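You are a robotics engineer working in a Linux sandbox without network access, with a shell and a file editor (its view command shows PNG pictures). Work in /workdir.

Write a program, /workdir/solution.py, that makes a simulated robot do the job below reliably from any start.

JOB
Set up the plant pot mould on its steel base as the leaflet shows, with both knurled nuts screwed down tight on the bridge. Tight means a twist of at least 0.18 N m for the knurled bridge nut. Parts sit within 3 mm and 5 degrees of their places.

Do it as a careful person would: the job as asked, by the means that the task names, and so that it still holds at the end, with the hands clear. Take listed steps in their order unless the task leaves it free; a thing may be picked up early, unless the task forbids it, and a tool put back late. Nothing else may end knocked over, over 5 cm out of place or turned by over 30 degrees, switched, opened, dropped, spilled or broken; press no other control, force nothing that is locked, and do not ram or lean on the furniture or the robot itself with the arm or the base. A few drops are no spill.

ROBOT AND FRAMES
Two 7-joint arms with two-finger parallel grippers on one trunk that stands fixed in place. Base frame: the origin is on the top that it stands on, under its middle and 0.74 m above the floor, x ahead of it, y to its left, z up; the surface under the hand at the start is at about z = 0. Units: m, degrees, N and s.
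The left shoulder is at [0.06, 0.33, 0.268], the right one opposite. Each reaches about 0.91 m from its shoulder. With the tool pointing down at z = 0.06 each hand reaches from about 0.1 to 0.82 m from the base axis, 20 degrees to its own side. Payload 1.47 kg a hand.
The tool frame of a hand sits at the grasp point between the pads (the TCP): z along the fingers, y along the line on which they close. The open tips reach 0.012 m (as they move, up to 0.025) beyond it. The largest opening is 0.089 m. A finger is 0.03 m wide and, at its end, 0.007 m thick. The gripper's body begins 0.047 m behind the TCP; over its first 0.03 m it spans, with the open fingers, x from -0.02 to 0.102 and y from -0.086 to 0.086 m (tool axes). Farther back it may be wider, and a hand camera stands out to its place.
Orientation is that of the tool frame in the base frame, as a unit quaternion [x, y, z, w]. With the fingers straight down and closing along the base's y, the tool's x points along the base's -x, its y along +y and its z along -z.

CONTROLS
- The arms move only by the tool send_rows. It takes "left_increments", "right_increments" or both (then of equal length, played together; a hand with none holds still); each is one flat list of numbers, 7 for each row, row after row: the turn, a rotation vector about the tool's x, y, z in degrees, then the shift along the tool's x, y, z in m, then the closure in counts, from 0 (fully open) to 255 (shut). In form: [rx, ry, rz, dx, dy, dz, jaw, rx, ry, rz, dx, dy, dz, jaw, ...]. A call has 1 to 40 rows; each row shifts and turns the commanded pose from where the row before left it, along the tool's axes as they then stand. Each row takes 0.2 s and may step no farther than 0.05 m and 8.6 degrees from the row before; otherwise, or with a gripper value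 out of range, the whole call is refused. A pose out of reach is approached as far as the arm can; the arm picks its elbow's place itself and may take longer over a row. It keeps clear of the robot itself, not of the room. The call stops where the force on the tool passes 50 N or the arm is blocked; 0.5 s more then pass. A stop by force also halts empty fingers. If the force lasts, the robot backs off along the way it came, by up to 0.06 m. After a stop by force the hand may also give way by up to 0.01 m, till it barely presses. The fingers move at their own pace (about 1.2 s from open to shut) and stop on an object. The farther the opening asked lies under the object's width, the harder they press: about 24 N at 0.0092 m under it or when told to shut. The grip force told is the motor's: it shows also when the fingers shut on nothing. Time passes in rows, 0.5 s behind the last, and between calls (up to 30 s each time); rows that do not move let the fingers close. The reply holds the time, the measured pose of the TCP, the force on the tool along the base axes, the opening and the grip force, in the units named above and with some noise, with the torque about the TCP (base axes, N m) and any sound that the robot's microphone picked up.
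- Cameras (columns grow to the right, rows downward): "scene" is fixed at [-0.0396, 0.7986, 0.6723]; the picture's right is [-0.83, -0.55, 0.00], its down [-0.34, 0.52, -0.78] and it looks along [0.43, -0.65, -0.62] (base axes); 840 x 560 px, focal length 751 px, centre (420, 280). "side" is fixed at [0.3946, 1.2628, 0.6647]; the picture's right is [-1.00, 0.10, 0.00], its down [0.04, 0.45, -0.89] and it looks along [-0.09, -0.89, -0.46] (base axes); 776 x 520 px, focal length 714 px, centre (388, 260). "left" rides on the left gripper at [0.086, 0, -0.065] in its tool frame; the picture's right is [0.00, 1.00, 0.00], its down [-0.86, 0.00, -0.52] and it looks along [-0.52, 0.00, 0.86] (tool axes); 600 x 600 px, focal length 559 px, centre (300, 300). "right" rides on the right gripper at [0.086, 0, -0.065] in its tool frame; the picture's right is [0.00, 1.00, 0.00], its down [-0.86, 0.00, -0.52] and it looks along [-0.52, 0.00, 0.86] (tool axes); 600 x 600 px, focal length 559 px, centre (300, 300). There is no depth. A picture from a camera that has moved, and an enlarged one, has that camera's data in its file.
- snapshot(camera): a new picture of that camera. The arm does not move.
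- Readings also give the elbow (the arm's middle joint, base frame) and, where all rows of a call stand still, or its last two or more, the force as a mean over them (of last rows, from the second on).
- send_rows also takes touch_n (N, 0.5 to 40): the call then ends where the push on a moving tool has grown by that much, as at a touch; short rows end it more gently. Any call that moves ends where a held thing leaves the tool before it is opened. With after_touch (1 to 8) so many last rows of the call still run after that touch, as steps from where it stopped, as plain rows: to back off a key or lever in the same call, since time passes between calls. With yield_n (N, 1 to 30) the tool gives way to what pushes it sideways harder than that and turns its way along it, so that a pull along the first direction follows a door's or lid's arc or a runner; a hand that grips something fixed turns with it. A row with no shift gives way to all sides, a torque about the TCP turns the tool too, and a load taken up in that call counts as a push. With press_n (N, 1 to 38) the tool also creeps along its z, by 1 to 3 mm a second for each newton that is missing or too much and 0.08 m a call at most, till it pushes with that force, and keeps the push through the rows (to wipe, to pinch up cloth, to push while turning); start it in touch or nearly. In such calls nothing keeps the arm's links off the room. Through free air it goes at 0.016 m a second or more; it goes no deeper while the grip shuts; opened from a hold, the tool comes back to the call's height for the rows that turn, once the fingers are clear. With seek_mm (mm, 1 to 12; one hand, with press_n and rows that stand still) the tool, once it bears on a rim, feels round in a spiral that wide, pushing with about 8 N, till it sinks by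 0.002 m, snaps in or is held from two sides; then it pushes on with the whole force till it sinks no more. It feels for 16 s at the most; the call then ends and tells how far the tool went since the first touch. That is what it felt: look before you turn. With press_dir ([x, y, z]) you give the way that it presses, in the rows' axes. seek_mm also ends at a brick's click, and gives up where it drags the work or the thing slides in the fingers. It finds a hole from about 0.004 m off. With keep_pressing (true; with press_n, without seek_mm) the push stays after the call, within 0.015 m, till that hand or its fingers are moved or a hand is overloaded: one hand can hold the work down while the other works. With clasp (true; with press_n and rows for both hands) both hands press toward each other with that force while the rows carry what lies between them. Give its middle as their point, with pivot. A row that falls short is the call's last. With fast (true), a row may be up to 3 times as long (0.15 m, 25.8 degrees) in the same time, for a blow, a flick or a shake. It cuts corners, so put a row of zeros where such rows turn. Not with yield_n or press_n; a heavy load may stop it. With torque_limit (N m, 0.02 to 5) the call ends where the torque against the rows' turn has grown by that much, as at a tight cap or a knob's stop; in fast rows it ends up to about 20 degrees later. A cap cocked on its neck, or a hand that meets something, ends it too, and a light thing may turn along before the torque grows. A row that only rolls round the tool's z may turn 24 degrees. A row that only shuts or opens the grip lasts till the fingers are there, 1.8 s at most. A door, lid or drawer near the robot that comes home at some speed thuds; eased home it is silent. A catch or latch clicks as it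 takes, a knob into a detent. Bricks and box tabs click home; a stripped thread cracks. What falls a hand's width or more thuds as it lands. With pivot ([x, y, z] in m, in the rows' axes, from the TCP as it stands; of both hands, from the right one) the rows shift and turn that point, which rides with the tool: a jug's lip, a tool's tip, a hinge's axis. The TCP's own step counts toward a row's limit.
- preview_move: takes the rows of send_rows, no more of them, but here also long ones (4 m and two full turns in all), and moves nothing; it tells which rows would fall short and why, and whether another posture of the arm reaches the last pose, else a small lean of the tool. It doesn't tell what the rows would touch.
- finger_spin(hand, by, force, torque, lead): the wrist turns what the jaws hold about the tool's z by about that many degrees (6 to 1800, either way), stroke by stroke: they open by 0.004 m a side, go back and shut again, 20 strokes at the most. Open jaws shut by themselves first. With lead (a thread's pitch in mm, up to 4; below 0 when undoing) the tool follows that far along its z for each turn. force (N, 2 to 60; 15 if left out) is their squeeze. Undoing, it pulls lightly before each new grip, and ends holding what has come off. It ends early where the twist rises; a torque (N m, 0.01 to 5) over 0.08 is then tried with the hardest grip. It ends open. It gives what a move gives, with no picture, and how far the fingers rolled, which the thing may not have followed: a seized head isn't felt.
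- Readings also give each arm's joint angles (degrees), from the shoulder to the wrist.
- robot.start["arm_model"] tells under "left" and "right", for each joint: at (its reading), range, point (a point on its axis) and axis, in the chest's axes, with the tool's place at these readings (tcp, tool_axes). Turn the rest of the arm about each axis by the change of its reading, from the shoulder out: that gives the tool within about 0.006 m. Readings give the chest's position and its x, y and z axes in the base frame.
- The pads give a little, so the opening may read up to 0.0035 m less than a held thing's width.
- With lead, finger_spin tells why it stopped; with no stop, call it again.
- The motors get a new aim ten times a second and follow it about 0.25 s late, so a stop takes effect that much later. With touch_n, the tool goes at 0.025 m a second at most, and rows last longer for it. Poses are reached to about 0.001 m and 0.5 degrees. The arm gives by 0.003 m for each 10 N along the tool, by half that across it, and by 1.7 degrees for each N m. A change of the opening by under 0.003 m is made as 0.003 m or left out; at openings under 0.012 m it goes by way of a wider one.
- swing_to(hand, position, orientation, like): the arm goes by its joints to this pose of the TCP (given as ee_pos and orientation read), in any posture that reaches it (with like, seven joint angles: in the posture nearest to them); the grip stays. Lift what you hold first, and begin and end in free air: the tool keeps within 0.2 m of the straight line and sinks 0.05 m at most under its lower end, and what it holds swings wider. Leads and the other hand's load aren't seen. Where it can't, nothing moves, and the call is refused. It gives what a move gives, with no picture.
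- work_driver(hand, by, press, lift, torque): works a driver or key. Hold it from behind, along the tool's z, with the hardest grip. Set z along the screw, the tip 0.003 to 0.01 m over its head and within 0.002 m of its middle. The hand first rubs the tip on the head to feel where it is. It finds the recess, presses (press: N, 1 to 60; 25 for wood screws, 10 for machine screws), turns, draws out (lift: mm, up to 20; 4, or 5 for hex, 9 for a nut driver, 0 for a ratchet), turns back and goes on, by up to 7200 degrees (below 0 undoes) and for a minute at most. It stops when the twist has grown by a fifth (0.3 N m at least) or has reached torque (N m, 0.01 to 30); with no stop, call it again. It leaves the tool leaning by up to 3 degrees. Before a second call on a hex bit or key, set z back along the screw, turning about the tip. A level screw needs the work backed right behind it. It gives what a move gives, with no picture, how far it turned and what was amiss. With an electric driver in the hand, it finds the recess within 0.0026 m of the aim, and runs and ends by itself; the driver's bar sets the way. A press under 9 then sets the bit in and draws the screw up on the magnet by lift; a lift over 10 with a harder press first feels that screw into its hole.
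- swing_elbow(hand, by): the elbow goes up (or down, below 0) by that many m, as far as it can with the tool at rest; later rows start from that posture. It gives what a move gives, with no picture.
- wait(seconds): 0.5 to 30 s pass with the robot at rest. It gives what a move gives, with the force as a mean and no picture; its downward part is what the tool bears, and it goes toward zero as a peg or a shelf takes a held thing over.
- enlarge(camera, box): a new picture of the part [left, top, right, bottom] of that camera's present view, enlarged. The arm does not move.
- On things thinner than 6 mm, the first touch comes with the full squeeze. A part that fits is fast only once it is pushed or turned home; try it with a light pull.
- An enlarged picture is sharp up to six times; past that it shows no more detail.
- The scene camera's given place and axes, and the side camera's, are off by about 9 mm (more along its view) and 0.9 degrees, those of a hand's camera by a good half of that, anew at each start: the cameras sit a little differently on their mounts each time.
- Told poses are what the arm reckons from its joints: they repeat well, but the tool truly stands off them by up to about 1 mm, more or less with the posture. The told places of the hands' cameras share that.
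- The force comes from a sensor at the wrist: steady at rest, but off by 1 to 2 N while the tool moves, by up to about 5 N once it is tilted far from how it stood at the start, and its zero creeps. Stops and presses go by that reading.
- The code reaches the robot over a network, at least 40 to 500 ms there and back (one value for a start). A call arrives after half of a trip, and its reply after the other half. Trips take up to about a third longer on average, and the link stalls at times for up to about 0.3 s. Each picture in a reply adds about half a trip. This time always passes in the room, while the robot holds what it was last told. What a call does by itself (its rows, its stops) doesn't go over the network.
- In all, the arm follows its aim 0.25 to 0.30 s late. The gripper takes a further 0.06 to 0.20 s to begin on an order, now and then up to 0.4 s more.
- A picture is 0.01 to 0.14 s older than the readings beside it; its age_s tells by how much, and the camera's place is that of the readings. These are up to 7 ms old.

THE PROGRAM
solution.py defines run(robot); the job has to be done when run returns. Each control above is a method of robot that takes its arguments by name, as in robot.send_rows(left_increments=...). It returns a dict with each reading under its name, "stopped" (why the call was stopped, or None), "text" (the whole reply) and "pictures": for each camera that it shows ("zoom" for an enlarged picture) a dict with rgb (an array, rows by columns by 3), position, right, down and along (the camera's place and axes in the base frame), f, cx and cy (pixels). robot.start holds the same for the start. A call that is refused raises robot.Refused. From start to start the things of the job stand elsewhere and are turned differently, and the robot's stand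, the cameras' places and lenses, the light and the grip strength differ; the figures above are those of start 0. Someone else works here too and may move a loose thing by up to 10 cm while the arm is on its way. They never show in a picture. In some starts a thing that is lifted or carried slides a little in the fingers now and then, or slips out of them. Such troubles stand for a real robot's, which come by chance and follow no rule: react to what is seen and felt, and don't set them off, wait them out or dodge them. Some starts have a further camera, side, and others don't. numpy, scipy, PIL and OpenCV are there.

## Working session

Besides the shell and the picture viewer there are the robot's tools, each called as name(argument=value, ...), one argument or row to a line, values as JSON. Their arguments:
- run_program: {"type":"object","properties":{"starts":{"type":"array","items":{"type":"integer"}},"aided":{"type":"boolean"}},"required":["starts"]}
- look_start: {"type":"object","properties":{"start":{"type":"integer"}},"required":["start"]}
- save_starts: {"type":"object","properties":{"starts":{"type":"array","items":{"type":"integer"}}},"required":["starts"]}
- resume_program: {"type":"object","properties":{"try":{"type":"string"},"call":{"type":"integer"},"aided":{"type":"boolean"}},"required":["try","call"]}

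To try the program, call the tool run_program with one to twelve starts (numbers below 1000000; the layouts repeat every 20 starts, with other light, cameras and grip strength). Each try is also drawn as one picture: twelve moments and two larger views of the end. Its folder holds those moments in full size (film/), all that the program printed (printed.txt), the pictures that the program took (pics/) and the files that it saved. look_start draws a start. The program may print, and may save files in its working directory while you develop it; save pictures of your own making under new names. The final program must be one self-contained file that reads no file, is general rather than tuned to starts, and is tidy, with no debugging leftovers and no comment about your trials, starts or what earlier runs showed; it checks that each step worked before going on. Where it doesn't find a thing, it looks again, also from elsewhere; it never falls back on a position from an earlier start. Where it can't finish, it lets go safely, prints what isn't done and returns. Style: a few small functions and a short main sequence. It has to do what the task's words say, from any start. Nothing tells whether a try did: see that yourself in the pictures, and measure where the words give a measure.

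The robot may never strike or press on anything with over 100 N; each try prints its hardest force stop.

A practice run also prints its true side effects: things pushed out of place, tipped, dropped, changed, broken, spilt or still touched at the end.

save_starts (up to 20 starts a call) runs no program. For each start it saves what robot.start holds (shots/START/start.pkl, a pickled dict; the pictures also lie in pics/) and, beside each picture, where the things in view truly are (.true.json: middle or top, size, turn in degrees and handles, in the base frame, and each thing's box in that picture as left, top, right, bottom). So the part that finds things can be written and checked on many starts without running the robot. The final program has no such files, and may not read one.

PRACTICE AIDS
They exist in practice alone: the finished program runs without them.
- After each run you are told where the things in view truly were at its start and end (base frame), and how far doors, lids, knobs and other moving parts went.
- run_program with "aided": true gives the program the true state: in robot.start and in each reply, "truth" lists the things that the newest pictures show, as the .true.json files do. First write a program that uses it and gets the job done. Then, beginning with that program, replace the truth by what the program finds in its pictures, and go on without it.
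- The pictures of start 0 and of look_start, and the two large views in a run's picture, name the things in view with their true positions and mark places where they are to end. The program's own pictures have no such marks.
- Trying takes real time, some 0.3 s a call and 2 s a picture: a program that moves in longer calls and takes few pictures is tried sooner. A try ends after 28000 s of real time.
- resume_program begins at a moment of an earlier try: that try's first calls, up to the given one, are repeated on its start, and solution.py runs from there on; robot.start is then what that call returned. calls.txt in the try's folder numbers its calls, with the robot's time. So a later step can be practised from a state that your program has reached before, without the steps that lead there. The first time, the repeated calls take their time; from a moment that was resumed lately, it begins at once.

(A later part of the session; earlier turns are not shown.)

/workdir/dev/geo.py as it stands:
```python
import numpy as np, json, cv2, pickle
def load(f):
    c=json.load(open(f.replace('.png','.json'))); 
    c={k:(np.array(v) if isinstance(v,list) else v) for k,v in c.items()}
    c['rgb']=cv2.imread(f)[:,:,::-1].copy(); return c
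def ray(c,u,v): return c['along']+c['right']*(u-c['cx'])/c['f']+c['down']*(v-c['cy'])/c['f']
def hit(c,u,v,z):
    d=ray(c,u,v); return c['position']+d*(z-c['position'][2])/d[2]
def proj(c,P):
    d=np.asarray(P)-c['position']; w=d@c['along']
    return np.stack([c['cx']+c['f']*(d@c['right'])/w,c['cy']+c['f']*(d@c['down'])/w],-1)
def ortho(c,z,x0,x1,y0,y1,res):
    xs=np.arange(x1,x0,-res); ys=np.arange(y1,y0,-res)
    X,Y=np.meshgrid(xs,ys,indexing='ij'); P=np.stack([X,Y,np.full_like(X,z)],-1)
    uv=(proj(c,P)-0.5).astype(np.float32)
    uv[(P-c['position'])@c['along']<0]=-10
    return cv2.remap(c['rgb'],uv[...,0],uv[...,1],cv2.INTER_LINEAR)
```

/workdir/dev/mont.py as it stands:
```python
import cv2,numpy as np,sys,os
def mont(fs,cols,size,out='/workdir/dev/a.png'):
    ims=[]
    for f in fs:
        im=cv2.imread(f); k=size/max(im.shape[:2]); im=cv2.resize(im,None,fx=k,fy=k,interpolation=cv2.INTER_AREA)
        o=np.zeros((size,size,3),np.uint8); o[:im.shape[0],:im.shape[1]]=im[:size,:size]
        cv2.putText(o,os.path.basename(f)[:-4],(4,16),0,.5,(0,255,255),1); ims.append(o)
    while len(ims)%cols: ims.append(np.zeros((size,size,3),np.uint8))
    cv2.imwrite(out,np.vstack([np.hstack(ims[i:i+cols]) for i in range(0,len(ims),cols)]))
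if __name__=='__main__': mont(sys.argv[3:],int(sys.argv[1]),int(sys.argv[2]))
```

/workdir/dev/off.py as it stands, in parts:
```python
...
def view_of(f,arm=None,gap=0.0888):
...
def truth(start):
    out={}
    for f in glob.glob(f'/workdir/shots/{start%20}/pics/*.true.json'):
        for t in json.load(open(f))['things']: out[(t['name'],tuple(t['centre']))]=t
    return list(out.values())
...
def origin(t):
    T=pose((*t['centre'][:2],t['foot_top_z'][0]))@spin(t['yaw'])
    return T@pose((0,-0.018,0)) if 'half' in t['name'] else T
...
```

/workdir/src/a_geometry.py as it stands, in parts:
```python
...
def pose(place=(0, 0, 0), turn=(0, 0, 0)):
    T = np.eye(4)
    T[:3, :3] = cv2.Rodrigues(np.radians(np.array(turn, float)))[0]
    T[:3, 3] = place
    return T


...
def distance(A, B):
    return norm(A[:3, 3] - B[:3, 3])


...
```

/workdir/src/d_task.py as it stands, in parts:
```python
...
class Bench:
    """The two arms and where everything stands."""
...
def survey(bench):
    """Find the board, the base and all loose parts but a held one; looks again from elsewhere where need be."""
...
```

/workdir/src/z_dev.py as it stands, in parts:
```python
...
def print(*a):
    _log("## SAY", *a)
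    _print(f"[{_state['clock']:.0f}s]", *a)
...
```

```bash
cd /workdir && cat > dev/t6.py <<'E'
from off import *
import off
def main(s):
    fs=sorted(glob.glob(f'/workdir/runs/007_start{s}/pics/0[01][1-9]*_*.png'))
    views=[view_of(f) for f in fs]
    st=pickle.load(open(f'/workdir/shots/{s}/start.pkl','rb'))
    class R: start=st
    b=Bench(R); ts=truth(s)
    off.overview=lambda bench,arm,turn: views if (arm.side=='left' and turn==0) else []
    log=[]; old=off.__dict__.setdefault('_s',off.settle)
    def settle(v,th,T,o):
        r=old(v,th,T,o); log.append((th,r)); return r
    off.settle=settle
    t0=time.time()
    try: survey(b)
    except Trouble as e: print(e)
    out=[]
    for th in [b.base]+b.loose:
        if th.pose is None: continue
        good=[r[0] for t,r in log if t is th and distance(r[1],th.pose)<0.015]
        tr=[origin(t) for t in ts if th.name in t['name'].split()[-1]]
        bad=[r[0] for t,r in log if t is th and min(distance(r[1],T) for T in tr)>0.02]
        out.append(f"{th.name} {max(good):.2f}/{max(bad,default=0):.2f} e{min(distance(th.pose,T) for T in tr)*1000:.0f} z{th.pose[2,3]*1000:.0f}")
    print(s,len(views),f'{time.time()-t0:.0f}s',' | '.join(out),flush=True)
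from multiprocessing import Pool
Pool(2).map(main,range(12),1)
E
cd dev && OMP_NUM_THREADS=1 python3 t6.py
```

```text
0 4 30s base 0.69/0.06 e3 z9 | half 0.87/0.01 e3 z9 | half 0.54/0.19 e4 z9 | collar 0.46/0.00 e11 z0 | core 0.54/0.23 e2 z9 | bridge 0.57/0.00 e4 z19 | nut 0.65/0.00 e3 z9 | nut 0.70/0.00 e2 z9
1 4 31s base 0.64/0.00 e9 z9 | half 0.81/0.01 e7 z9 | half 0.54/0.28 e4 z9 | collar 0.66/0.00 e12 z0 | core 0.71/0.17 e7 z9 | bridge 0.61/0.00 e8 z19 | nut 0.75/0.00 e7 z9 | nut 0.70/0.00 e6 z9
2 4 29s base 0.62/0.00 e12 z9 | half 0.69/0.02 e8 z9 | half 0.61/0.09 e5 z9 | collar 0.47/0.00 e9 z9 | core 0.51/0.24 e3 z9 | bridge 0.74/0.00 e11 z9 | nut 0.55/0.00 e5 z9 | nut 0.52/0.00 e4 z9
3 4 31s base 0.77/0.04 e7 z9 | half 0.83/0.01 e5 z9 | half 0.73/0.38 e8 z9 | collar 0.65/0.00 e8 z9 | core 0.80/0.20 e3 z9 | bridge 0.50/0.00 e8 z19 | nut 0.78/0.00 e3 z9 | nut 0.63/0.00 e3 z9
4 4 29s base 0.45/0.00 e2 z9 | half 0.73/0.03 e9 z-0 | half 0.51/0.17 e3 z9 | collar 0.61/0.00 e9 z-0 | core 0.62/0.00 e5 z9 | bridge 0.75/0.00 e10 z9 | nut 0.62/0.00 e5 z9 | nut 0.60/0.00 e7 z9
5 4 30s base 0.76/0.12 e6 z8 | half 0.83/0.01 e16 z9 | half 0.54/0.12 e6 z9 | collar 0.53/0.00 e5 z8 | core 0.48/0.00 e14 z9 | bridge 0.52/0.16 e6 z19 | nut 0.77/0.00 e8 z9 | nut 0.60/0.00 e15 z9
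6 4 28s base 0.58/0.00 e4 z9 | half 0.80/0.00 e4 z9 | half 0.73/0.30 e5 z9 | collar 0.66/0.00 e4 z9 | core 0.58/0.00 e3 z9 | bridge 0.73/0.00 e5 z19 | nut 0.49/0.00 e3 z9 | nut 0.50/0.00 e4 z9
7 4 29s base 0.60/0.15 e3 z9 | half 0.62/0.01 e5 z9 | half 0.52/0.07 e5 z9 | collar 0.65/0.00 e9 z0 | core 0.58/0.21 e6 z9 | bridge 0.43/0.00 e1 z19 | nut 0.64/0.00 e2 z9 | nut 0.40/0.00 e5 z9
8 4 30s base 0.79/0.17 e10 z9 | half 0.93/0.02 e9 z9 | half 0.73/0.28 e8 z9 | collar 0.53/0.00 e7 z9 | core 0.80/0.00 e8 z9 | bridge 0.63/0.00 e8 z19 | nut 0.76/0.00 e8 z9 | nut 0.70/0.00 e9 z9
9 4 31s base 0.79/0.00 e9 z9 | half 0.81/0.02 e9 z-0 | half 0.74/0.00 e8 z9 | collar 0.68/0.00 e7 z9 | core 0.52/0.21 e4 z9 | bridge 0.76/0.00 e10 z9 | nut 0.76/0.00 e7 z9 | nut 0.42/0.00 e2 z9
10 4 31s base 0.72/0.00 e8 z9 | half 0.80/0.01 e15 z0 | half 0.67/0.30 e7 z9 | collar 0.62/0.00 e7 z9 | core 0.58/0.12 e9 z9 | bridge 0.74/0.00 e6 z19 | nut 0.57/0.00 e8 z9 | nut 0.53/0.00 e9 z9
11 4 31s base 0.69/0.14 e10 z9 | half 0.78/0.01 e8 z9 | half 0.72/0.36 e9 z9 | collar 0.58/0.00 e9 z9 | core 0.64/0.03 e8 z9 | bridge 0.72/0.00 e10 z19 | nut 0.70/0.00 e7 z9 | nut 0.57/0.00 e7 z9
```

run_program(
  starts=[18,9,4,16],
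)

```text
start 18: the program ran to its end; ended at 607 s after 215 calls; force stops 0; side effects: none; picture: runs/015_start18/film.png
truly, at the start (base frame, m): steel mould base middle [0.179, 0.242, 0.061], turned 91.0 degrees; silicone mould half middle [0.279, 0.306, 0.037], turned -70.0 degrees; silicone mould half middle [0.279, -0.074, 0.037], turned 75.0 degrees; clamping collar middle [0.449, 0.367, 0.017], turned -64.0 degrees; pot core middle [0.329, -0.185, 0.05], turned -142.0 degrees; core bridge middle [0.429, 0.116, 0.025], turned -90.0 degrees; knurled bridge nut middle [0.378, -0.027, 0.016], turned 126.0 degrees; knurled bridge nut middle [0.333, 0.026, 0.016], turned 178.0 degrees; pot mould work board middle [0.339, 0.116, 0.01], turned -90.0 degrees; pot mould leaflet middle [0.637, 0.08, 0.133], turned -90.0 degrees
truly, at the end (base frame, m): steel mould base middle [0.179, 0.242, 0.061], turned 91.0 degrees; silicone mould half middle [0.279, 0.306, 0.037], turned -70.0 degrees; silicone mould half middle [0.279, -0.074, 0.037], turned 75.0 degrees; clamping collar middle [0.449, 0.367, 0.017], turned -64.0 degrees; pot core middle [0.329, -0.185, 0.05], turned -142.0 degrees; core bridge middle [0.429, 0.116, 0.025], turned -90.0 degrees; knurled bridge nut middle [0.378, -0.027, 0.016], turned 126.0 degrees; knurled bridge nut middle [0.333, 0.026, 0.016], turned 178.0 degrees
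[102s] Looking again: no hand can get at the base.
[151s] Looking again: no hand can get at the base.
[195s] Looking again: no hand can get at the base.
[239s] Looking again: no hand can get at the base.
[280s] Looking again: no hand can get at the base.
[321s] Looking again: no hand can get at the base.
[363s] Looking again: no hand can get at the base.
[406s] Looking again: no hand can get at the base.
[450s] Looking again: no hand can get at the base.
[492s] Looking again: no hand can get at the base.
[535s] Looking again: no hand can get at the base.
[578s] Looking again: no hand can get at the base.
[607s] Not done: half, half, collar, core, bridge, nut, nut

start 9: the program ran to its end; ended at 1529 s after 603 calls; force stops 0; side effects: none; picture: runs/015_start9/film.png
truly, at the start (base frame, m): steel mould base middle [0.18, 0.165, 0.061], turned 4.0 degrees; silicone mould half middle [0.279, 0.306, 0.037], turned -70.0 degrees; silicone mould half middle [0.279, -0.074, 0.037], turned 75.0 degrees; clamping collar middle [0.428, 0.405, 0.017], turned -173.0 degrees; pot core middle [0.375, -0.246, 0.05], turned -125.0 degrees; core bridge middle [0.429, 0.116, 0.025], turned -90.0 degrees; knurled bridge nut middle [0.35, 0.04, 0.016], turned 69.0 degrees; knurled bridge nut middle [0.466, -0.185, 0.016], turned -135.0 degrees; pot mould work board middle [0.339, 0.116, 0.01], turned -90.0 degrees; pot mould leaflet middle [0.634, 0.126, 0.133], turned -89.0 degrees
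truly, at the end (base frame, m): steel mould base middle [0.225, 0.125, 0.062], turned 21.0 degrees; silicone mould half middle [0.219, 0.142, 0.046], turned 21.0 degrees; silicone mould half middle [0.232, 0.108, 0.046], turned -159.0 degrees; clamping collar middle [0.225, 0.125, 0.06], turned -159.0 degrees; pot core middle [0.224, 0.125, 0.071], turned -133.0 degrees; core bridge middle [0.348, 0.561, 0.017], turned 40.0 degrees; knurled bridge nut middle [0.35, 0.04, 0.016], turned 70.0 degrees; knurled bridge nut middle [0.466, -0.185, 0.016], turned -135.0 degrees
[58s] Looking again: the half isn't where it was.
[319s] Looking again: the half isn't in the fingers.
insert failed bridge (0, 0)
[589s] Looking again: the base isn't where it was.
[606s] Looking again: the bridge isn't in the fingers.
[705s] Looking again: the bridge can't be seen.
[824s] Looking again: the bridge can't be seen.
[939s] Looking again: the bridge can't be seen.
[1053s] Looking again: the bridge can't be seen.
[1170s] Looking again: the bridge can't be seen.
[1282s] Looking again: the bridge can't be seen.
[1393s] Looking again: the bridge can't be seen.
[1507s] Looking again: the bridge can't be seen.
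[1529s] Not done: bridge, nut, nut

start 4: the program ran to its end; ended at 404 s after 227 calls; force stops 0; side effects: none; picture: runs/015_start4/film.png
truly, at the start (base frame, m): steel mould base middle [0.189, 0.138, 0.063], turned -80.0 degrees; silicone mould half middle [0.279, 0.306, 0.037], turned -70.0 degrees; silicone mould half middle [0.279, -0.074, 0.037], turned 75.0 degrees; clamping collar middle [0.46, 0.41, 0.017], turned 161.0 degrees; pot core middle [0.431, -0.19, 0.05], turned 102.0 degrees; core bridge middle [0.429, 0.116, 0.025], turned -90.0 degrees; knurled bridge nut middle [0.472, -0.101, 0.016], turned 38.0 degrees; knurled bridge nut middle [0.314, -0.242, 0.016], turned -136.0 degrees; pot mould work board middle [0.339, 0.116, 0.01], turned -90.0 degrees; pot mould leaflet middle [0.624, 0.116, 0.133], turned -90.0 degrees
truly, at the end (base frame, m): steel mould base middle [0.189, 0.138, 0.063], turned -80.0 degrees; silicone mould half middle [0.279, 0.306, 0.037], turned -70.0 degrees; silicone mould half middle [0.279, -0.074, 0.037], turned 75.0 degrees; clamping collar middle [0.46, 0.41, 0.017], turned 161.0 degrees; pot core middle [0.431, -0.19, 0.05], turned 102.0 degrees; core bridge middle [0.429, 0.116, 0.025], turned -90.0 degrees; knurled bridge nut middle [0.472, -0.101, 0.016], turned 38.0 degrees; knurled bridge nut middle [0.314, -0.242, 0.016], turned -136.0 degrees
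[40s] Looking again: the left camera's pictures disagree.
[79s] Looking again: the left camera's pictures disagree.
[118s] Looking again: the left camera's pictures disagree.
[137s] Looking again: the half isn't where it was.
[152s] Looking again: the half isn't where it was.
[187s] Looking again: the left camera's pictures disagree.
[226s] Looking again: the left camera's pictures disagree.
[266s] Looking again: the left camera's pictures disagree.
[304s] Looking again: the left camera's pictures disagree.
[344s] Looking again: the left camera's pictures disagree.
[382s] Looking again: the left camera's pictures disagree.
[402s] Looking again: the half isn't where it was.
[404s] Not done: half, half, collar, core, bridge, nut, nut

start 16: the program ran to its end; ended at 1361 s after 584 calls; force stops 0; side effects: none; picture: runs/015_start16/film.png
truly, at the start (base frame, m): steel mould base middle [0.266, 0.172, 0.063], turned 166.0 degrees; silicone mould half middle [0.279, 0.306, 0.037], turned -70.0 degrees; silicone mould half middle [0.279, -0.074, 0.037], turned 75.0 degrees; clamping collar middle [0.358, 0.427, 0.017], turned 140.0 degrees; pot core middle [0.39, -0.215, 0.05], turned -79.0 degrees; core bridge middle [0.429, 0.116, 0.025], turned -90.0 degrees; knurled bridge nut middle [0.475, -0.038, 0.016], turned 9.0 degrees; knurled bridge nut middle [0.329, -0.181, 0.016], turned 126.0 degrees; pot mould work board middle [0.339, 0.116, 0.01], turned -90.0 degrees; pot mould leaflet middle [0.629, 0.113, 0.133], turned -88.0 degrees
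truly, at the end (base frame, m): steel mould base middle [0.266, 0.172, 0.063], turned 166.0 degrees; silicone mould half middle [0.271, 0.189, 0.047], turned -15.0 degrees; silicone mould half middle [0.261, 0.154, 0.047], turned 165.0 degrees; clamping collar middle [0.266, 0.172, 0.061], turned 165.0 degrees; pot core middle [0.266, 0.172, 0.072], turned -124.0 degrees; core bridge middle [0.266, 0.172, 0.103], turned -14.0 degrees; knurled bridge nut middle [0.433, 0.135, 0.016], turned -35.0 degrees
[36s] Looking again: the left camera's pictures disagree.
insert failed half (0, 0)
insert failed half (0, 0)
insert failed half (1.5, 0)
insert failed half (-1.5, 0)
[715s] Looking again: the nut has to be taken another way.
[792s] Looking again: the nut has to be taken another way.
[867s] Looking again: the hand met something on its way to the nut.
[924s] Looking again: the hand met something on its way to the nut.
[980s] Looking again: the hand met something on its way to the nut.
[1037s] Looking again: the hand met something on its way to the nut.
[1091s] Looking again: the nut has to be taken another way.
[1160s] Looking again: the hand met something on its way to the nut.
[1213s] Looking again: the nut has to be taken another way.
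[1282s] Looking again: the hand met something on its way to the nut.
[1339s] Looking again: the nut has to be taken another way.
[1361s] Not done: nut
```

```bash
cd /workdir && grep -v "  left at\|  right at" runs/015_start4/log.txt | head -75 | cut -c1-170; python3 dev/mont.py 4 450 runs/015_start4/v00{1,2,3,4,5,6,7,8}.jpg
```

```text
[9s 13r] view 1 left tool [470.3 420.2 330.1] yaw 180.0 tilt [-0.   -0.11] gap 89.0
[9s 13r]       fit v1 [266.3 301.5   8.7] yaw -70.0 tilt [-0.01  0.  ] share 0.39 moved [-0.15  0.33 -0.26 -0.01 -0.01  0.01]
[9s 14r]       fit v1 [266.8 301.7   9. ] yaw -69.9 tilt [ 0.02 -0.22] share 0.42 moved [-0.56 -0.02 -0.    0.21 -0.05  0.06]
[9s 14r]    settle v1 half q 0.39 [266.3 301.5   8.7] yaw -70.0 tilt [-0.01  0.  ] by [-0.2  0.3 -0.3 -0.  -0.   0. ]
[9s 14r]       fit v1 [297.  311.2   9. ] yaw 110.0 tilt [0. 0.] share 0.10 moved [ 0.03  0.03 -0.    0.   -0.    0.02]
[9s 14r]       fit v1 [300.6 314.2   8.9] yaw 109.9 tilt [-0.12 -0.02] share 0.43 moved [ 0.74 -0.92 -0.05  0.03  0.12 -0.07]
[9s 14r]    settle v1 half q 0.43 [300.6 314.2   8.9] yaw 109.9 tilt [-0.12 -0.02] by [ 1.6 -4.4 -0.1  0.   0.1 -0.1]
[9s 14r] #  find half [266.3 301.5   8.7] yaw -70.0 tilt [-0.01  0.  ]
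[14s 22r] view 2 left tool [307.3 295.9 300.4] yaw -67.8 tilt [0.06 0.1 ] gap 89.0
[14s 22r]       fit v2 [262.2 300.7   9. ] yaw -70.0 tilt [ 0.   -0.01] share 0.19 moved [-0.1  -0.34 -0.02  0.01 -0.   -0.01]
[14s 22r]       fit v2 [264.3 299.6   8.9] yaw -69.8 tilt [-0.    0.31] share 0.51 moved [ 0.12 -0.29 -0.08 -0.29  0.1   0.24]
[14s 22r]    settle v2 half q 0.51 [264.3 299.6   8.9] yaw -69.8 tilt [-0.    0.31] by [ 1.7  1.2 -0.1 -0.3  0.1  0.2]
[14s 22r] #  find half [264.3 299.6   8.9] yaw -69.8 tilt [-0.    0.31]
[14s 22r]       fit v2 [264.5 298.9   1.3] yaw -69.7 tilt [0.29 0.4 ] share 0.82 moved [ 0.64 -0.04 -7.6   0.02  0.31  0.06]
[14s 22r]       fit v2 [264.5 299.    1.1] yaw -69.7 tilt [0.36 0.43] share 0.82 moved [-0.03 -0.01 -0.19 -0.    0.08  0.  ]
[20s 30r] view 3 left tool [307.2 295.7 300.1] yaw 172.2 tilt [0.12 0.11] gap 89.0
[20s 30r]       fit v3 [262.1 296.1   9.1] yaw -69.9 tilt [-0.01 -0.  ] share 0.10 moved [-0.44 -0.29  0.12 -0.   -0.01  0.06]
[20s 30r]       fit v3 [261.4 297.3   8.9] yaw -69.8 tilt [-0.04  0.22] share 0.34 moved [ 0.4  -0.29 -0.08 -0.22  0.03  0.24]
[20s 30r]    settle v3 half q 0.34 [261.4 297.3   8.9] yaw -69.8 tilt [-0.04  0.22] by [-1.8 -0.6 -0.1 -0.2  0.   0.2]
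[20s 30r] #  find half [261.4 297.3   8.9] yaw -69.8 tilt [-0.04  0.22]
[20s 30r]       fit v3 [258.9 298.7   0.7] yaw -69.9 tilt [ 0.09 -0.12] share 0.67 moved [-2.16 -1.89 -8.25  0.37  0.01 -0.16]
[20s 30r]       fit v3 [258.7 298.7  -0.1] yaw -69.8 tilt [ 0.04 -0.26] share 0.72 moved [-0.1  -0.12 -0.76  0.11 -0.1   0.08]
[25s 39r] view 4 left tool [307.4 295.6 299.7] yaw 52.4 tilt [-0.21 -0.1 ] gap 89.0
[25s 39r]       fit v4 [262.  300.6   9. ] yaw -70.0 tilt [ 0. -0.] share 0.12 moved [-0.02 -0.6  -0.03  0.01  0.    0.04]
[25s 40r]       fit v4 [261.8 303.6   0.1] yaw -69.5 tilt [-0.39  0.12] share 0.88 moved [ 0.45  0.34  0.13 -0.25 -0.32  0.49]
[25s 40r]    settle v4 half q 0.88 [261.8 303.6   0.1] yaw -69.5 tilt [-0.39  0.12] by [-3.   0.2 -8.9 -0.3 -0.3  0.5]
[25s 40r] #  find half [261.8 303.6   0.1] yaw -69.5 tilt [-0.39  0.12]
[25s 40r]       fit v4 [261.7 303.5   0.7] yaw -69.6 tilt [-0.49  0.14] share 0.89 moved [ 0.16 -0.14  0.6  -0.05 -0.09 -0.05]
[25s 40r]       fit v4 [261.7 303.5   0.7] yaw -69.6 tilt [-0.52  0.16] share 0.89 moved [-0.   -0.   -0.07 -0.03 -0.02 -0.01]
[29s 45r] view 5 left tool [307.8 295.8 150. ] yaw 52.3 tilt [-0.21 -0.1 ] gap 89.0
[29s 45r]       fit v5 [262.5 300.4   8.8] yaw -69.9 tilt [ 0.01 -0.  ] share 0.14 moved [ 0.32 -0.22 -0.2   0.    0.01  0.07]
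[29s 46r]       fit v5 [262.3 305.2   0.2] yaw -69.7 tilt [-0.36  0.23] share 0.81 moved [ 0.26 -0.76  0.21 -0.34 -0.26  0.34]
[29s 46r]    settle v5 half q 0.81 [262.3 305.2   0.2] yaw -69.7 tilt [-0.36  0.23] by [-4.3  1.2 -8.8 -0.3 -0.3  0.3]
[29s 46r] #  find half [262.3 305.2   0.2] yaw -69.7 tilt [-0.36  0.23]
[29s 46r]       fit v5 [262.2 305.1   0.3] yaw -69.7 tilt [-0.44  0.28] share 0.81 moved [ 0.07 -0.09  0.13 -0.08 -0.06 -0.02]
[29s 46r]       fit v5 [262.2 305.1   0.3] yaw -69.7 tilt [-0.46  0.3 ] share 0.81 moved [ 0.   -0.   -0.02 -0.02 -0.01 -0.  ]
[34s 55r] view 6 left tool [307.7 295.7 149.5] yaw 172.1 tilt [ 0.11 -0.01] gap 89.0
[34s 55r]       fit v6 [262.8 295.2   8.6] yaw -70.0 tilt [0.01 0.02] share 0.22 moved [ 0.62  0.04 -0.35 -0.01  0.02 -0.02]
[34s 55r]       fit v6 [256.8 298.   -0.1] yaw -69.8 tilt [ 0.08 -0.08] share 0.74 moved [ 0.01  0.79 -0.07  0.1   0.04  0.17]
[34s 55r]    settle v6 half q 0.74 [256.8 298.   -0.1] yaw -69.8 tilt [ 0.08 -0.08] by [-4.1 -4.7 -9.1  0.1  0.   0.2]
[34s 55r] #  find half [256.8 298.   -0.1] yaw -69.8 tilt [ 0.08 -0.08]
[34s 55r]       fit v6 [256.8 298.   -0.2] yaw -69.8 tilt [ 0.09 -0.13] share 0.74 moved [-0.02 -0.01 -0.11  0.05 -0.01 -0.01]
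[34s 55r]       fit v6 [256.8 298.   -0.2] yaw -69.8 tilt [ 0.08 -0.14] share 0.74 moved [ 0.    0.   -0.01  0.01 -0.01  0.  ]
[40s 64r] view 7 left tool [307.9 295.4 149.5] yaw -68.0 tilt [-0. -0.] gap 89.0
[40s 64r]       fit v7 [297.7 310.6   9. ] yaw 110.0 tilt [-0.  0.] share 0.10 moved [-0.18 -0.07 -0.01  0.    0.    0.04]
[40s 64r]       fit v7 [299.6 309.6   0. ] yaw 110.1 tilt [0.36 0.2 ] share 0.57 moved [ 0.44 -0.09  0.02  0.06 -0.41  0.15]
[40s 64r]    settle v7 half q 0.57 [299.6 309.6   0. ] yaw 110.1 tilt [0.36 0.2 ] by [-1.8 -1.5 -9.   0.1 -0.4  0.1]
[40s 64r] #  find half [299.6 309.6   0. ] yaw 110.1 tilt [0.36 0.2 ]
[40s 64r]       fit v7 [299.6 309.7  -0. ] yaw 110.2 tilt [0.5  0.26] share 0.59 moved [ 0.06  0.01 -0.06  0.02 -0.15  0.01]
[40s 64r]       fit v7 [299.6 309.7  -0.1] yaw 110.2 tilt [0.52 0.28] share 0.56 moved [ 0.01 -0.   -0.01  0.01 -0.02  0.  ]
[40s 64r] ## SAY Looking again: the left camera's pictures disagree.
[48s 75r] view 8 left tool [469.8 420.1 330.4] yaw -179.7 tilt [-0.23 -0.  ] gap 89.0
[48s 76r]       fit v8 [266.  301.3   8.9] yaw -70.0 tilt [-0.01 -0.  ] share 0.41 moved [-0.21  0.13 -0.11  0.   -0.01  0.02]
[48s 76r]       fit v8 [266.3 301.6   9. ] yaw -70.1 tilt [ 0.03 -0.25] share 0.50 moved [-0.7  -0.49  0.02  0.25 -0.06 -0.05]
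[48s 76r]    settle v8 half q 0.50 [266.3 301.6   9. ] yaw -70.1 tilt [ 0.03 -0.25] by [-0.4  0.4  0.   0.2 -0.1 -0.1]
[48s 76r]       fit v8 [297.  311.2   9. ] yaw 110.0 tilt [-0.  0.] share 0.10 moved [ 0.11 -0.01 -0.03  0.   -0.    0.01]
[48s 76r]       fit v8 [300.1 314.    9. ] yaw 109.9 tilt [-0.12 -0.03] share 0.43 moved [ 0.78 -0.4  -0.03  0.01  0.12 -0.11]
[48s 76r]    settle v8 half q 0.43 [300.1 314.    9. ] yaw 109.9 tilt [-0.12 -0.03] by [ 1.6 -3.9 -0.   0.   0.1 -0.1]
[48s 76r] #  find half [266.3 301.6   9. ] yaw -70.1 tilt [ 0.03 -0.25]
[53s 84r] view 9 left tool [307.7 295.5 300.1] yaw -67.7 tilt [ 0.1  -0.06] gap 89.0
[53s 85r]       fit v9 [262.3 300.8   9. ] yaw -70.0 tilt [ 0.01 -0.01] share 0.19 moved [ 0.06 -0.34  0.03  0.01  0.   -0.02]
[53s 85r]       fit v9 [264.5 299.5   8.9] yaw -69.8 tilt [0.04 0.29] share 0.48 moved [ 0.38 -0.2  -0.07 -0.25  0.14  0.24]
[53s 85r]    settle v9 half q 0.48 [264.5 299.5   8.9] yaw -69.8 tilt [0.04 0.29] by [ 2.   1.3 -0.1 -0.3  0.1  0.2]
[53s 85r] #  find half [264.5 299.5   8.9] yaw -69.8 tilt [0.04 0.29]
[53s 85r]       fit v9 [264.7 298.9   1.3] yaw -69.7 tilt [0.35 0.36] share 0.84 moved [ 0.64 -0.02 -7.59  0.03  0.31  0.05]
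[53s 85r]       fit v9 [264.7 298.9   1. ] yaw -69.7 tilt [0.41 0.37] share 0.84 moved [ 0.01  0.01 -0.3   0.02  0.07  0.  ]
[59s 93r] view 10 left tool [307.8 295.9 299.9] yaw 172.3 tilt [0. 0.] gap 89.0
[59s 93r]       fit v10 [262.2 296.3   9.1] yaw -69.9 tilt [-0.01 -0.  ] share 0.15 moved [-0.5  -0.22  0.13 -0.   -0.01  0.06]
[59s 93r]       fit v10 [261.5 297.5   8.9] yaw -69.6 tilt [-0.    0.24] share 0.34 moved [ 0.32 -0.25 -0.13 -0.23  0.08  0.4 ]
[59s 93r]    settle v10 half q 0.34 [261.5 297.5   8.9] yaw -69.6 tilt [-0.    0.24] by [-1.9 -0.5 -0.1 -0.2  0.1  0.4]
[59s 93r] #  find half [261.5 297.5   8.9] yaw -69.6 tilt [-0.    0.24]
[59s 94r]       fit v10 [259.1 298.6   0.8] yaw -69.9 tilt [ 0.03 -0.16] share 0.61 moved [-1.77 -1.83 -8.13  0.39 -0.11 -0.31]
[59s 94r]       fit v10 [259.  298.6   0.1] yaw -69.9 tilt [-0.04 -0.28] share 0.71 moved [-0.07 -0.11 -0.65  0.09 -0.11  0.05]
[64s 101r] view 11 left tool [307.7 295.8 299.6] yaw 52.3 tilt [-0.15  0.05] gap 89.0
[64s 102r]       fit v11 [261.8 301.    9. ] yaw -70.0 tilt [-0.   -0.01] share 0.26 moved [-0.33 -0.66 -0.    0.01 -0.01  0.05]
```

View /workdir/dev/a.png

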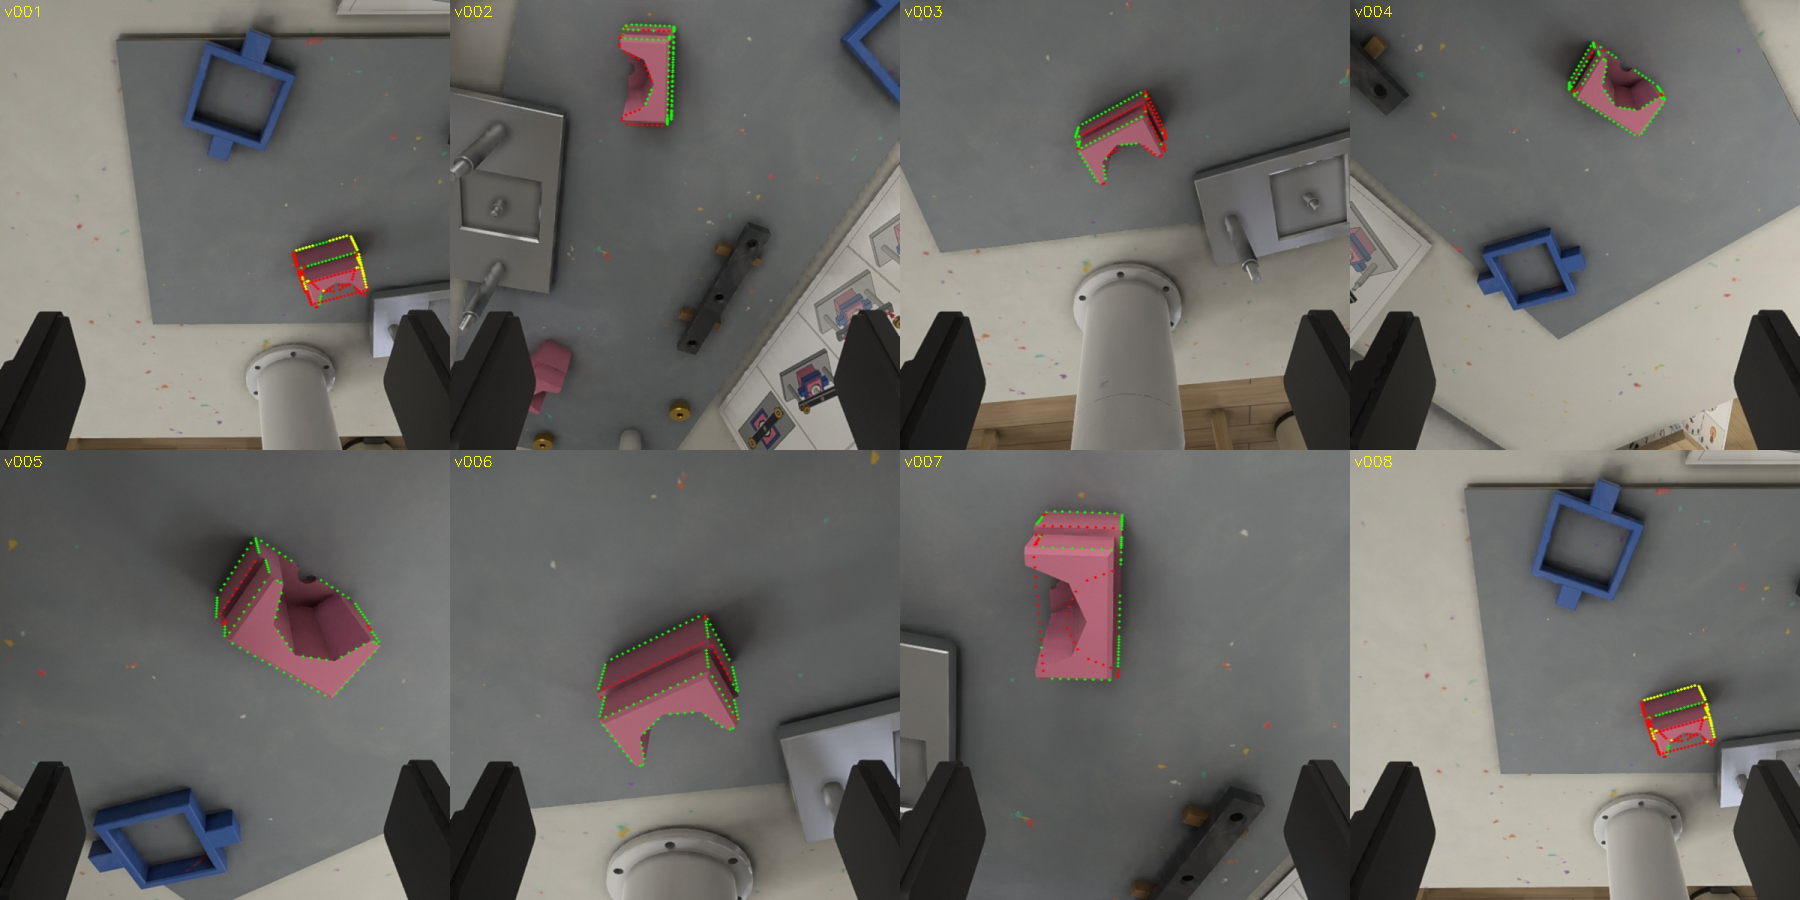

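```bash
cd /workdir && grep -E "#|stopped|settle v.* base" runs/015_start9/log.txt | awk -F'[][s]' '$2>100 && $2<720' | cut -c1-250 | grep -v "find \(collar\|core\|nut\|half\)"
```

```text
[122s 204r]    settle v20 base q 0.59 [179.9 163.7   8.5] yaw 3.9 tilt [-0.04 -0.88] by [-3.5  0.4 -0.5 -0.1 -0.9 -0.1]
[122s 204r]    settle v20 base q 0.59 [179.9 163.7   8.5] yaw 3.9 tilt [-0.03 -0.87] by [-3.4  2.  -0.5 -0.1 -0.9 -0.1]
[122s 204r]    settle v18 base q 0.59 [180.1 165.4   8.8] yaw 3.6 tilt [-0.08 -0.71] by [-3.4 -1.3 -0.2 -0.1 -0.7 -0.4]
[122s 204r]    settle v18 base q 0.59 [180.2 165.4   8.8] yaw 3.6 tilt [-0.09 -0.73] by [-3.1  2.1 -0.2 -0.1 -0.7 -0.4]
[122s 204r] #  find base [179.9 163.7   8.5] yaw 3.9 tilt [-0.04 -0.88]
[122s 218r] #  find bridge [429.  116.5  19. ] yaw 90.1 tilt [ 0.02 -0.04]
[161s 265r]    settle v21 base q 0.54 [180.7 165.4   8.4] yaw 3.9 tilt [-0.13 -0.71] by [ 0.9  1.7 -0.1 -0.1  0.2 -0.1]
[169s 275r]    settle v22 base q 0.44 [180.7 165.3   8.5] yaw 3.9 tilt [-0.11 -0.75] by [-0.1 -0.1  0.1  0.  -0.   0. ]
[210s 341r]    settle v26 base q 0.61 [225.5 124.5   8.7] yaw 21.2 tilt [ 0.   -0.54] by [-2.5  1.9 -0.3 -0.2 -0.5  1.2]
[210s 342r]    settle v24 base q 0.65 [225.  125.7   8.8] yaw 20.8 tilt [-0.1  -0.39] by [ 2.1  1.5 -0.2 -0.2 -0.3  0.8]
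[210s 342r]    settle v24 base q 0.12 [263.5 103.5   8.9] yaw 0.1 tilt [ 0. -0.] by [ 0.1 -0.1 -0.1  0.  -0.   0.1]
[210s 342r]    settle v26 base q 0.11 [248.5 118.6   8.9] yaw 19.9 tilt [ 0. -0.] by [ 0.  -0.  -0.1  0.  -0.  -0.1]
[210s 342r] #  find base [225.  125.7   8.8] yaw 20.8 tilt [-0.1  -0.39]
[210s 356r] #  find bridge [429.1 115.9  19. ] yaw 90.4 tilt [-0.01 -0.07]
[252s 395r] ## take half right
[263s 422r] #  hold v29 half [ 0.   0.1 -0.1  0.1 -0.   0. ] in tool [ 0.  -0.  -0.1 -0.   0.1  0. ]
[263s 422r]    settle v29 base q 0.74 [225.7 125.6   8.6] yaw 21.1 tilt [-0.1  -0.81] by [ 0.6 -0.3 -0.3 -0.2 -0.4  0.3]
[271s 443r] #  hold v30 half [-0.1  0.1 -0.1  0.1  0.1  0. ] in tool [ 0.  -0.1 -0.1  0.1  0.1  0. ]
[271s 443r]    settle v30 base q 0.79 [225.6 125.7   9.2] yaw 21.0 tilt [ 0.02 -0.66] by [-0.   0.1  0.6  0.2  0.1 -0.1]
[276s 456r] #  hold v31 half [-0.1  0.2 -0.2  0.2  0.1  0. ] in tool [ 0.  -0.  -0.1  0.1  0.2  0. ]
[276s 456r]    settle v31 base q 0.86 [225.6 125.6   9.5] yaw 21.1 tilt [ 0.19 -0.66] by [ 0.  -0.1  0.3  0.2 -0.1  0.1]
[281s 465r]   right at [231.4 106.7  74.8] yaw -68.9 tilt [ 0.02 -0.99] F [-0.3 -0.2  0.3] gap 58.0 J7 -41 ["stopped in row 6 (right hand): the force on the tool changed by as much as was asked; the commanded pose now lies on the row's line, as far a
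[281s 465r] #  seat error half [ 0.5 -0.2 -1.5  0.1  0.1 -0. ]
[281s 465r] ## in half True (0, 0) [ 0.5 -0.2 -1.5  0.1  0.1 -0. ]
[286s 473r]    settle v32 base q 0.87 [225.7 125.5   9.2] yaw 21.1 tilt [ 0.12 -0.7 ] by [ 0.1 -0.1 -0.3 -0.1 -0.  -0. ]
[286s 473r] #  seat error half [ 0.9 -0.7 -0.9 -0.3 -0.3 -0.2]
[312s 504r] ## take half left
[316s 510r]   left at [280.6 306.1 154.2] yaw 19.8 tilt [ 0.04 -0.23] F [-0.1  0.1  0.1] gap 25.6 J7 -152 ['stopped in row 5 (left hand): the held thing left the tool; the commanded pose is now the measured one']
[319s 514r] ## SAY Looking again: the half isn't in the fingers.
[345s 555r]    settle v38 base q 0.62 [225.2 124.2   8.8] yaw 21.3 tilt [-0.02 -0.45] by [ 1.9 -0.  -0.2 -0.2 -0.4  0.3]
[345s 555r]    settle v36 base q 0.56 [225.1 125.7   8.8] yaw 20.8 tilt [-0.06 -0.53] by [ 2.3  1.4 -0.2 -0.2 -0.5 -0.2]
[345s 555r]    settle v36 base q 0.06 [248.2 134.3   9. ] yaw 20.9 tilt [-0.01  0.  ] by [ 0.   0.7  0.  -0.   0.  -0.1]
[345s 555r]    settle v38 base q 0.15 [248.4 118.2   9. ] yaw 17.2 tilt [ 0.02 -0.  ] by [-0.2 -0.3  0.   0.  -0.   0.2]
[345s 555r] #  find base [225.2 124.2   8.8] yaw 21.3 tilt [-0.02 -0.45]
[345s 565r] #  find bridge [429.  115.9  19. ] yaw 90.3 tilt [-0.04 -0.03]
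[388s 604r] ## take half right
[397s 625r] #  hold v41 half [-0.  -0.9 -0.3 -1.3  0.   0. ] in tool [-0.3  0.  -0.8 -0.   1.3  0. ]
[397s 625r]    settle v41 base q 0.75 [226.  125.8   8.6] yaw 21.1 tilt [-0.1  -0.83] by [ 1.3  1.2 -0.2 -0.2 -0.3 -0.3]
[406s 640r] #  hold v42 half [ 0.  -1.  -0.3 -1.3 -0.  -0. ] in tool [-0.3 -0.  -0.8  0.   1.3 -0. ]
[406s 641r]    settle v42 base q 0.73 [226.  125.6   8.9] yaw 21.1 tilt [-0.14 -0.92] by [-0.1 -0.3  0.3 -0.1 -0.1  0.1]
[411s 653r] #  hold v43 half [ 0.  -1.1 -0.3 -1.3 -0.  -0. ] in tool [-0.3 -0.  -0.8  0.   1.3 -0. ]
[411s 653r]    settle v43 base q 0.59 [226.  125.5   9.4] yaw 20.7 tilt [-0.05 -0.46] by [ 0.  -0.1  0.5  0.3  0.4 -0.4]
[415s 663r]   right at [218.2 145.   75.5] yaw -69.4 tilt [-1.29 -1.06] F [-0.3 -0.3 -0.1] gap 58.0 J7 -36 ["stopped in row 6 (right hand): the force on the tool changed by as much as was asked; the commanded pose now lies on the row's line, as far a
[415s 663r] #  seat error half [ 0.1  0.5  0.1 -0.  -0.1 -0.1]
[415s 663r] ## in half True (0, 0) [ 0.1  0.5  0.1 -0.  -0.1 -0.1]
[420s 669r]    settle v44 base q 0.76 [225.8 125.8   9.2] yaw 20.9 tilt [ 0.1  -0.56] by [-0.1  0.4 -0.2  0.1 -0.2  0.2]
[420s 670r] #  seat error half [ 0.  -0.3  0.   0.1  0.6 -0.3]
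[446s 696r] ## take collar left
[455s 713r] #  hold v47 collar [-0.3 -0.1  0.  -0.   0.4 -0. ] in tool [ 0.2 -0.1  0.   0.   0.4 -0. ]
[455s 713r]    settle v47 base q 0.51 [225.6 125.7   9. ] yaw 20.8 tilt [ 0.01 -0.  ] by [-0.3 -0.  -0.2  0.1  0.6 -0.2]
[465s 729r] #  hold v48 collar [-0.4 -0.1 -0.  -0.   0.6 -0. ] in tool [ 0.2 -0.1 -0.   0.   0.6 -0. ]
[465s 729r]    settle v48 base q 0.85 [225.8 125.6   8.7] yaw 20.8 tilt [-0.06 -0.64] by [ 0.2 -0.2 -0.2 -0.3 -0.6  0. ]
[471s 738r]   left at [224.9 125.1  70.2] yaw -159.1 tilt [-0.03 -0.47] F [ 0.2 -0.4 -0.3] gap 82.1 J7 71 ["stopped in row 17 (left hand): the force on the tool changed by as much as was asked; the commanded pose now lies on the row's line, as far al
[471s 738r] #  seat error collar [-0.1 -0.2 -0.1  0.1 -0.4  0.1]
[471s 738r] ## in collar True (0, 0) [-0.1 -0.2 -0.1  0.1 -0.4  0.1]
[476s 744r]    settle v49 base q 0.88 [225.8 125.6   8.5] yaw 20.9 tilt [-0.05 -0.72] by [ 0.   0.1 -0.2 -0.  -0.1  0. ]
[476s 744r] #  seat error collar [-0.6 -0.1 -1.2  0.2  0.3 -0. ]
[500s 770r] ## take core right
[510s 787r] #  hold v52 core [ 0.5 -0.2 -0.  -0.2 -0.2 -0. ] in tool [-0.2 -0.1 -0.   0.2 -0.1 -0. ]
[510s 787r]    settle v52 base q 0.38 [225.8 125.6   8.9] yaw 21.0 tilt [-0.  0.] by [-0.1 -0.   0.5  0.3  0.7  0.1]
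[518s 798r] #  hold v53 core [ 0.5 -0.2  0.4 -0.4  0.  -0. ] in tool [-0.6 -0.   0.4  0.4  0.2 -0. ]
[518s 799r]    settle v53 base q 0.57 [224.  125.    9.2] yaw 20.9 tilt [-0.59  0.04] by [-1.9  0.1  0.2 -0.5  0.2 -0.1]
[523s 807r] #  hold v54 core [-0.2 -0.6  1.2 -1.1  1.1 -0. ] in tool [-1.4  0.   1.2  0.4  1.5 -0. ]
[523s 807r]    settle v54 base q 0.79 [225.2 125.4   8.5] yaw 21.2 tilt [-0.25 -0.57] by [ 1.3 -0.  -0.7  0.1 -0.7  0.3]
[528s 814r] #  seat error core [ 0.3  0.1 -1.8 -0.  -0.4  0.1]
[528s 814r] ## in core True (0, 0) [ 0.3  0.1 -1.8 -0.  -0.4  0.1]
[533s 822r]    settle v55 base q 0.73 [225.4 125.5   8.8] yaw 21.2 tilt [-0.14 -0.59] by [ 0.2  0.   0.3  0.1 -0.1 -0. ]
[533s 822r] #  seat error core [-1.2 -0.8  0.2  0.2  0.4  0.2]
[558s 841r] ## take bridge left
[568s 855r] #  hold v58 bridge [ 0.3  0.1 -0.1  0.   0.2  0.1] in tool [ 0.4 -0.1 -0.1  0.  -0.2  0.1]
[568s 856r]    settle v58 base q 0.50 [226.3 126.1   9. ] yaw 20.7 tilt [-0.01  0.01] by [ 1.1  0.3  0.2  0.3  0.5 -0.4]
[575s 864r] #  hold v59 bridge [ 0.3  0.2 -0.1  0.   0.2  0.1] in tool [ 0.4 -0.2 -0.1  0.  -0.2  0.1]
[575s 864r]    settle v59 base q 0.37 [223.9 128.9   9. ] yaw 18.0 tilt [ 0.01 -0.23] by [-1.3  3.5 -0.1 -0.1 -0.2 -2.7]
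[580s 871r] #  hold v60 bridge [ 0.3  0.2 -0.1  0.   0.1  0. ] in tool [ 0.4 -0.2 -0.1  0.  -0.1  0. ]
[580s 872r]    settle v60 base q 0.67 [225.4 125.9   9. ] yaw 20.5 tilt [ 0.03 -0.09] by [ 0.5 -3.3  0.1  0.1  0.1  2.5]
[585s 878r]   left at [224.7 125.5 137.7] yaw -159.4 tilt [ 0.17 -0.32] F [-1.1  0.1 -1.2] gap 24.1 J7 71 ["stopped in row 8 (left hand): the force on the tool changed by as much as was asked; the commanded pose now lies on the row's line, as far alo
[585s 878r] #  seat error bridge [ 0.2 -0.1 15.3 -0.1  0.1  0.1]
[585s 878r] ## in bridge False (0, 0) [ 0.2 -0.1 15.3 -0.1  0.1  0.1]
[589s 885r] #  hold v61 bridge [ 0.3  0.1 -0.1  0.   0.1  0. ] in tool [ 0.3 -0.1 -0.1  0.  -0.1  0. ]
[589s 885r]    settle v61 base q 0.20 [225.5 125.6   9.1] yaw 20.6 tilt [0. 0.] by [ 0.  -0.3  0.   0.   0.1  0.1]
[589s 885r] ## SAY Looking again: the base isn't where it was.
[602s 901r]   left at [366.5 539.3 330.8] yaw -145.0 tilt [-0.37 -0.36] F [ 0.   0.3 -0.1] gap 0.0 J7 0 ['heard: thud', 'stopped (left hand): the held thing left the tool; the commanded pose is now the measured one']
[606s 903r] ## SAY Looking again: the bridge isn't in the fingers.
[631s 937r]    settle v65 base q 0.58 [224.4 125.9   9. ] yaw 20.8 tilt [-0.08 -0.05] by [ 1.7  1.8 -0.  -0.1 -0.  -0.2]
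[631s 938r]    settle v67 base q 0.60 [225.4 124.4   8.9] yaw 21.2 tilt [ 0.02 -0.39] by [ 2.1  0.  -0.1 -0.1 -0.4  0.2]
[631s 938r]    settle v65 base q 0.13 [241.3 132.1   9. ] yaw 21.0 tilt [0.35 0.17] by [-7.2  1.2  0.   0.4  0.  -0. ]
[631s 938r]    settle v65 base q 0.10 [438.4 118.8   9. ] yaw 5.0 tilt [-0. -0.] by [-0.1  0.2 -0.  -0.  -0.  -0. ]
[631s 938r] #  find base [225.4 124.4   8.9] yaw 21.2 tilt [ 0.02 -0.39]
[631s 943r] #  find bridge NOT FOUND
[670s 1013r] #  find bridge NOT FOUND
[705s 1074r] #  find bridge NOT FOUND
[705s 1074r] ## SAY Looking again: the bridge can't be seen.
```

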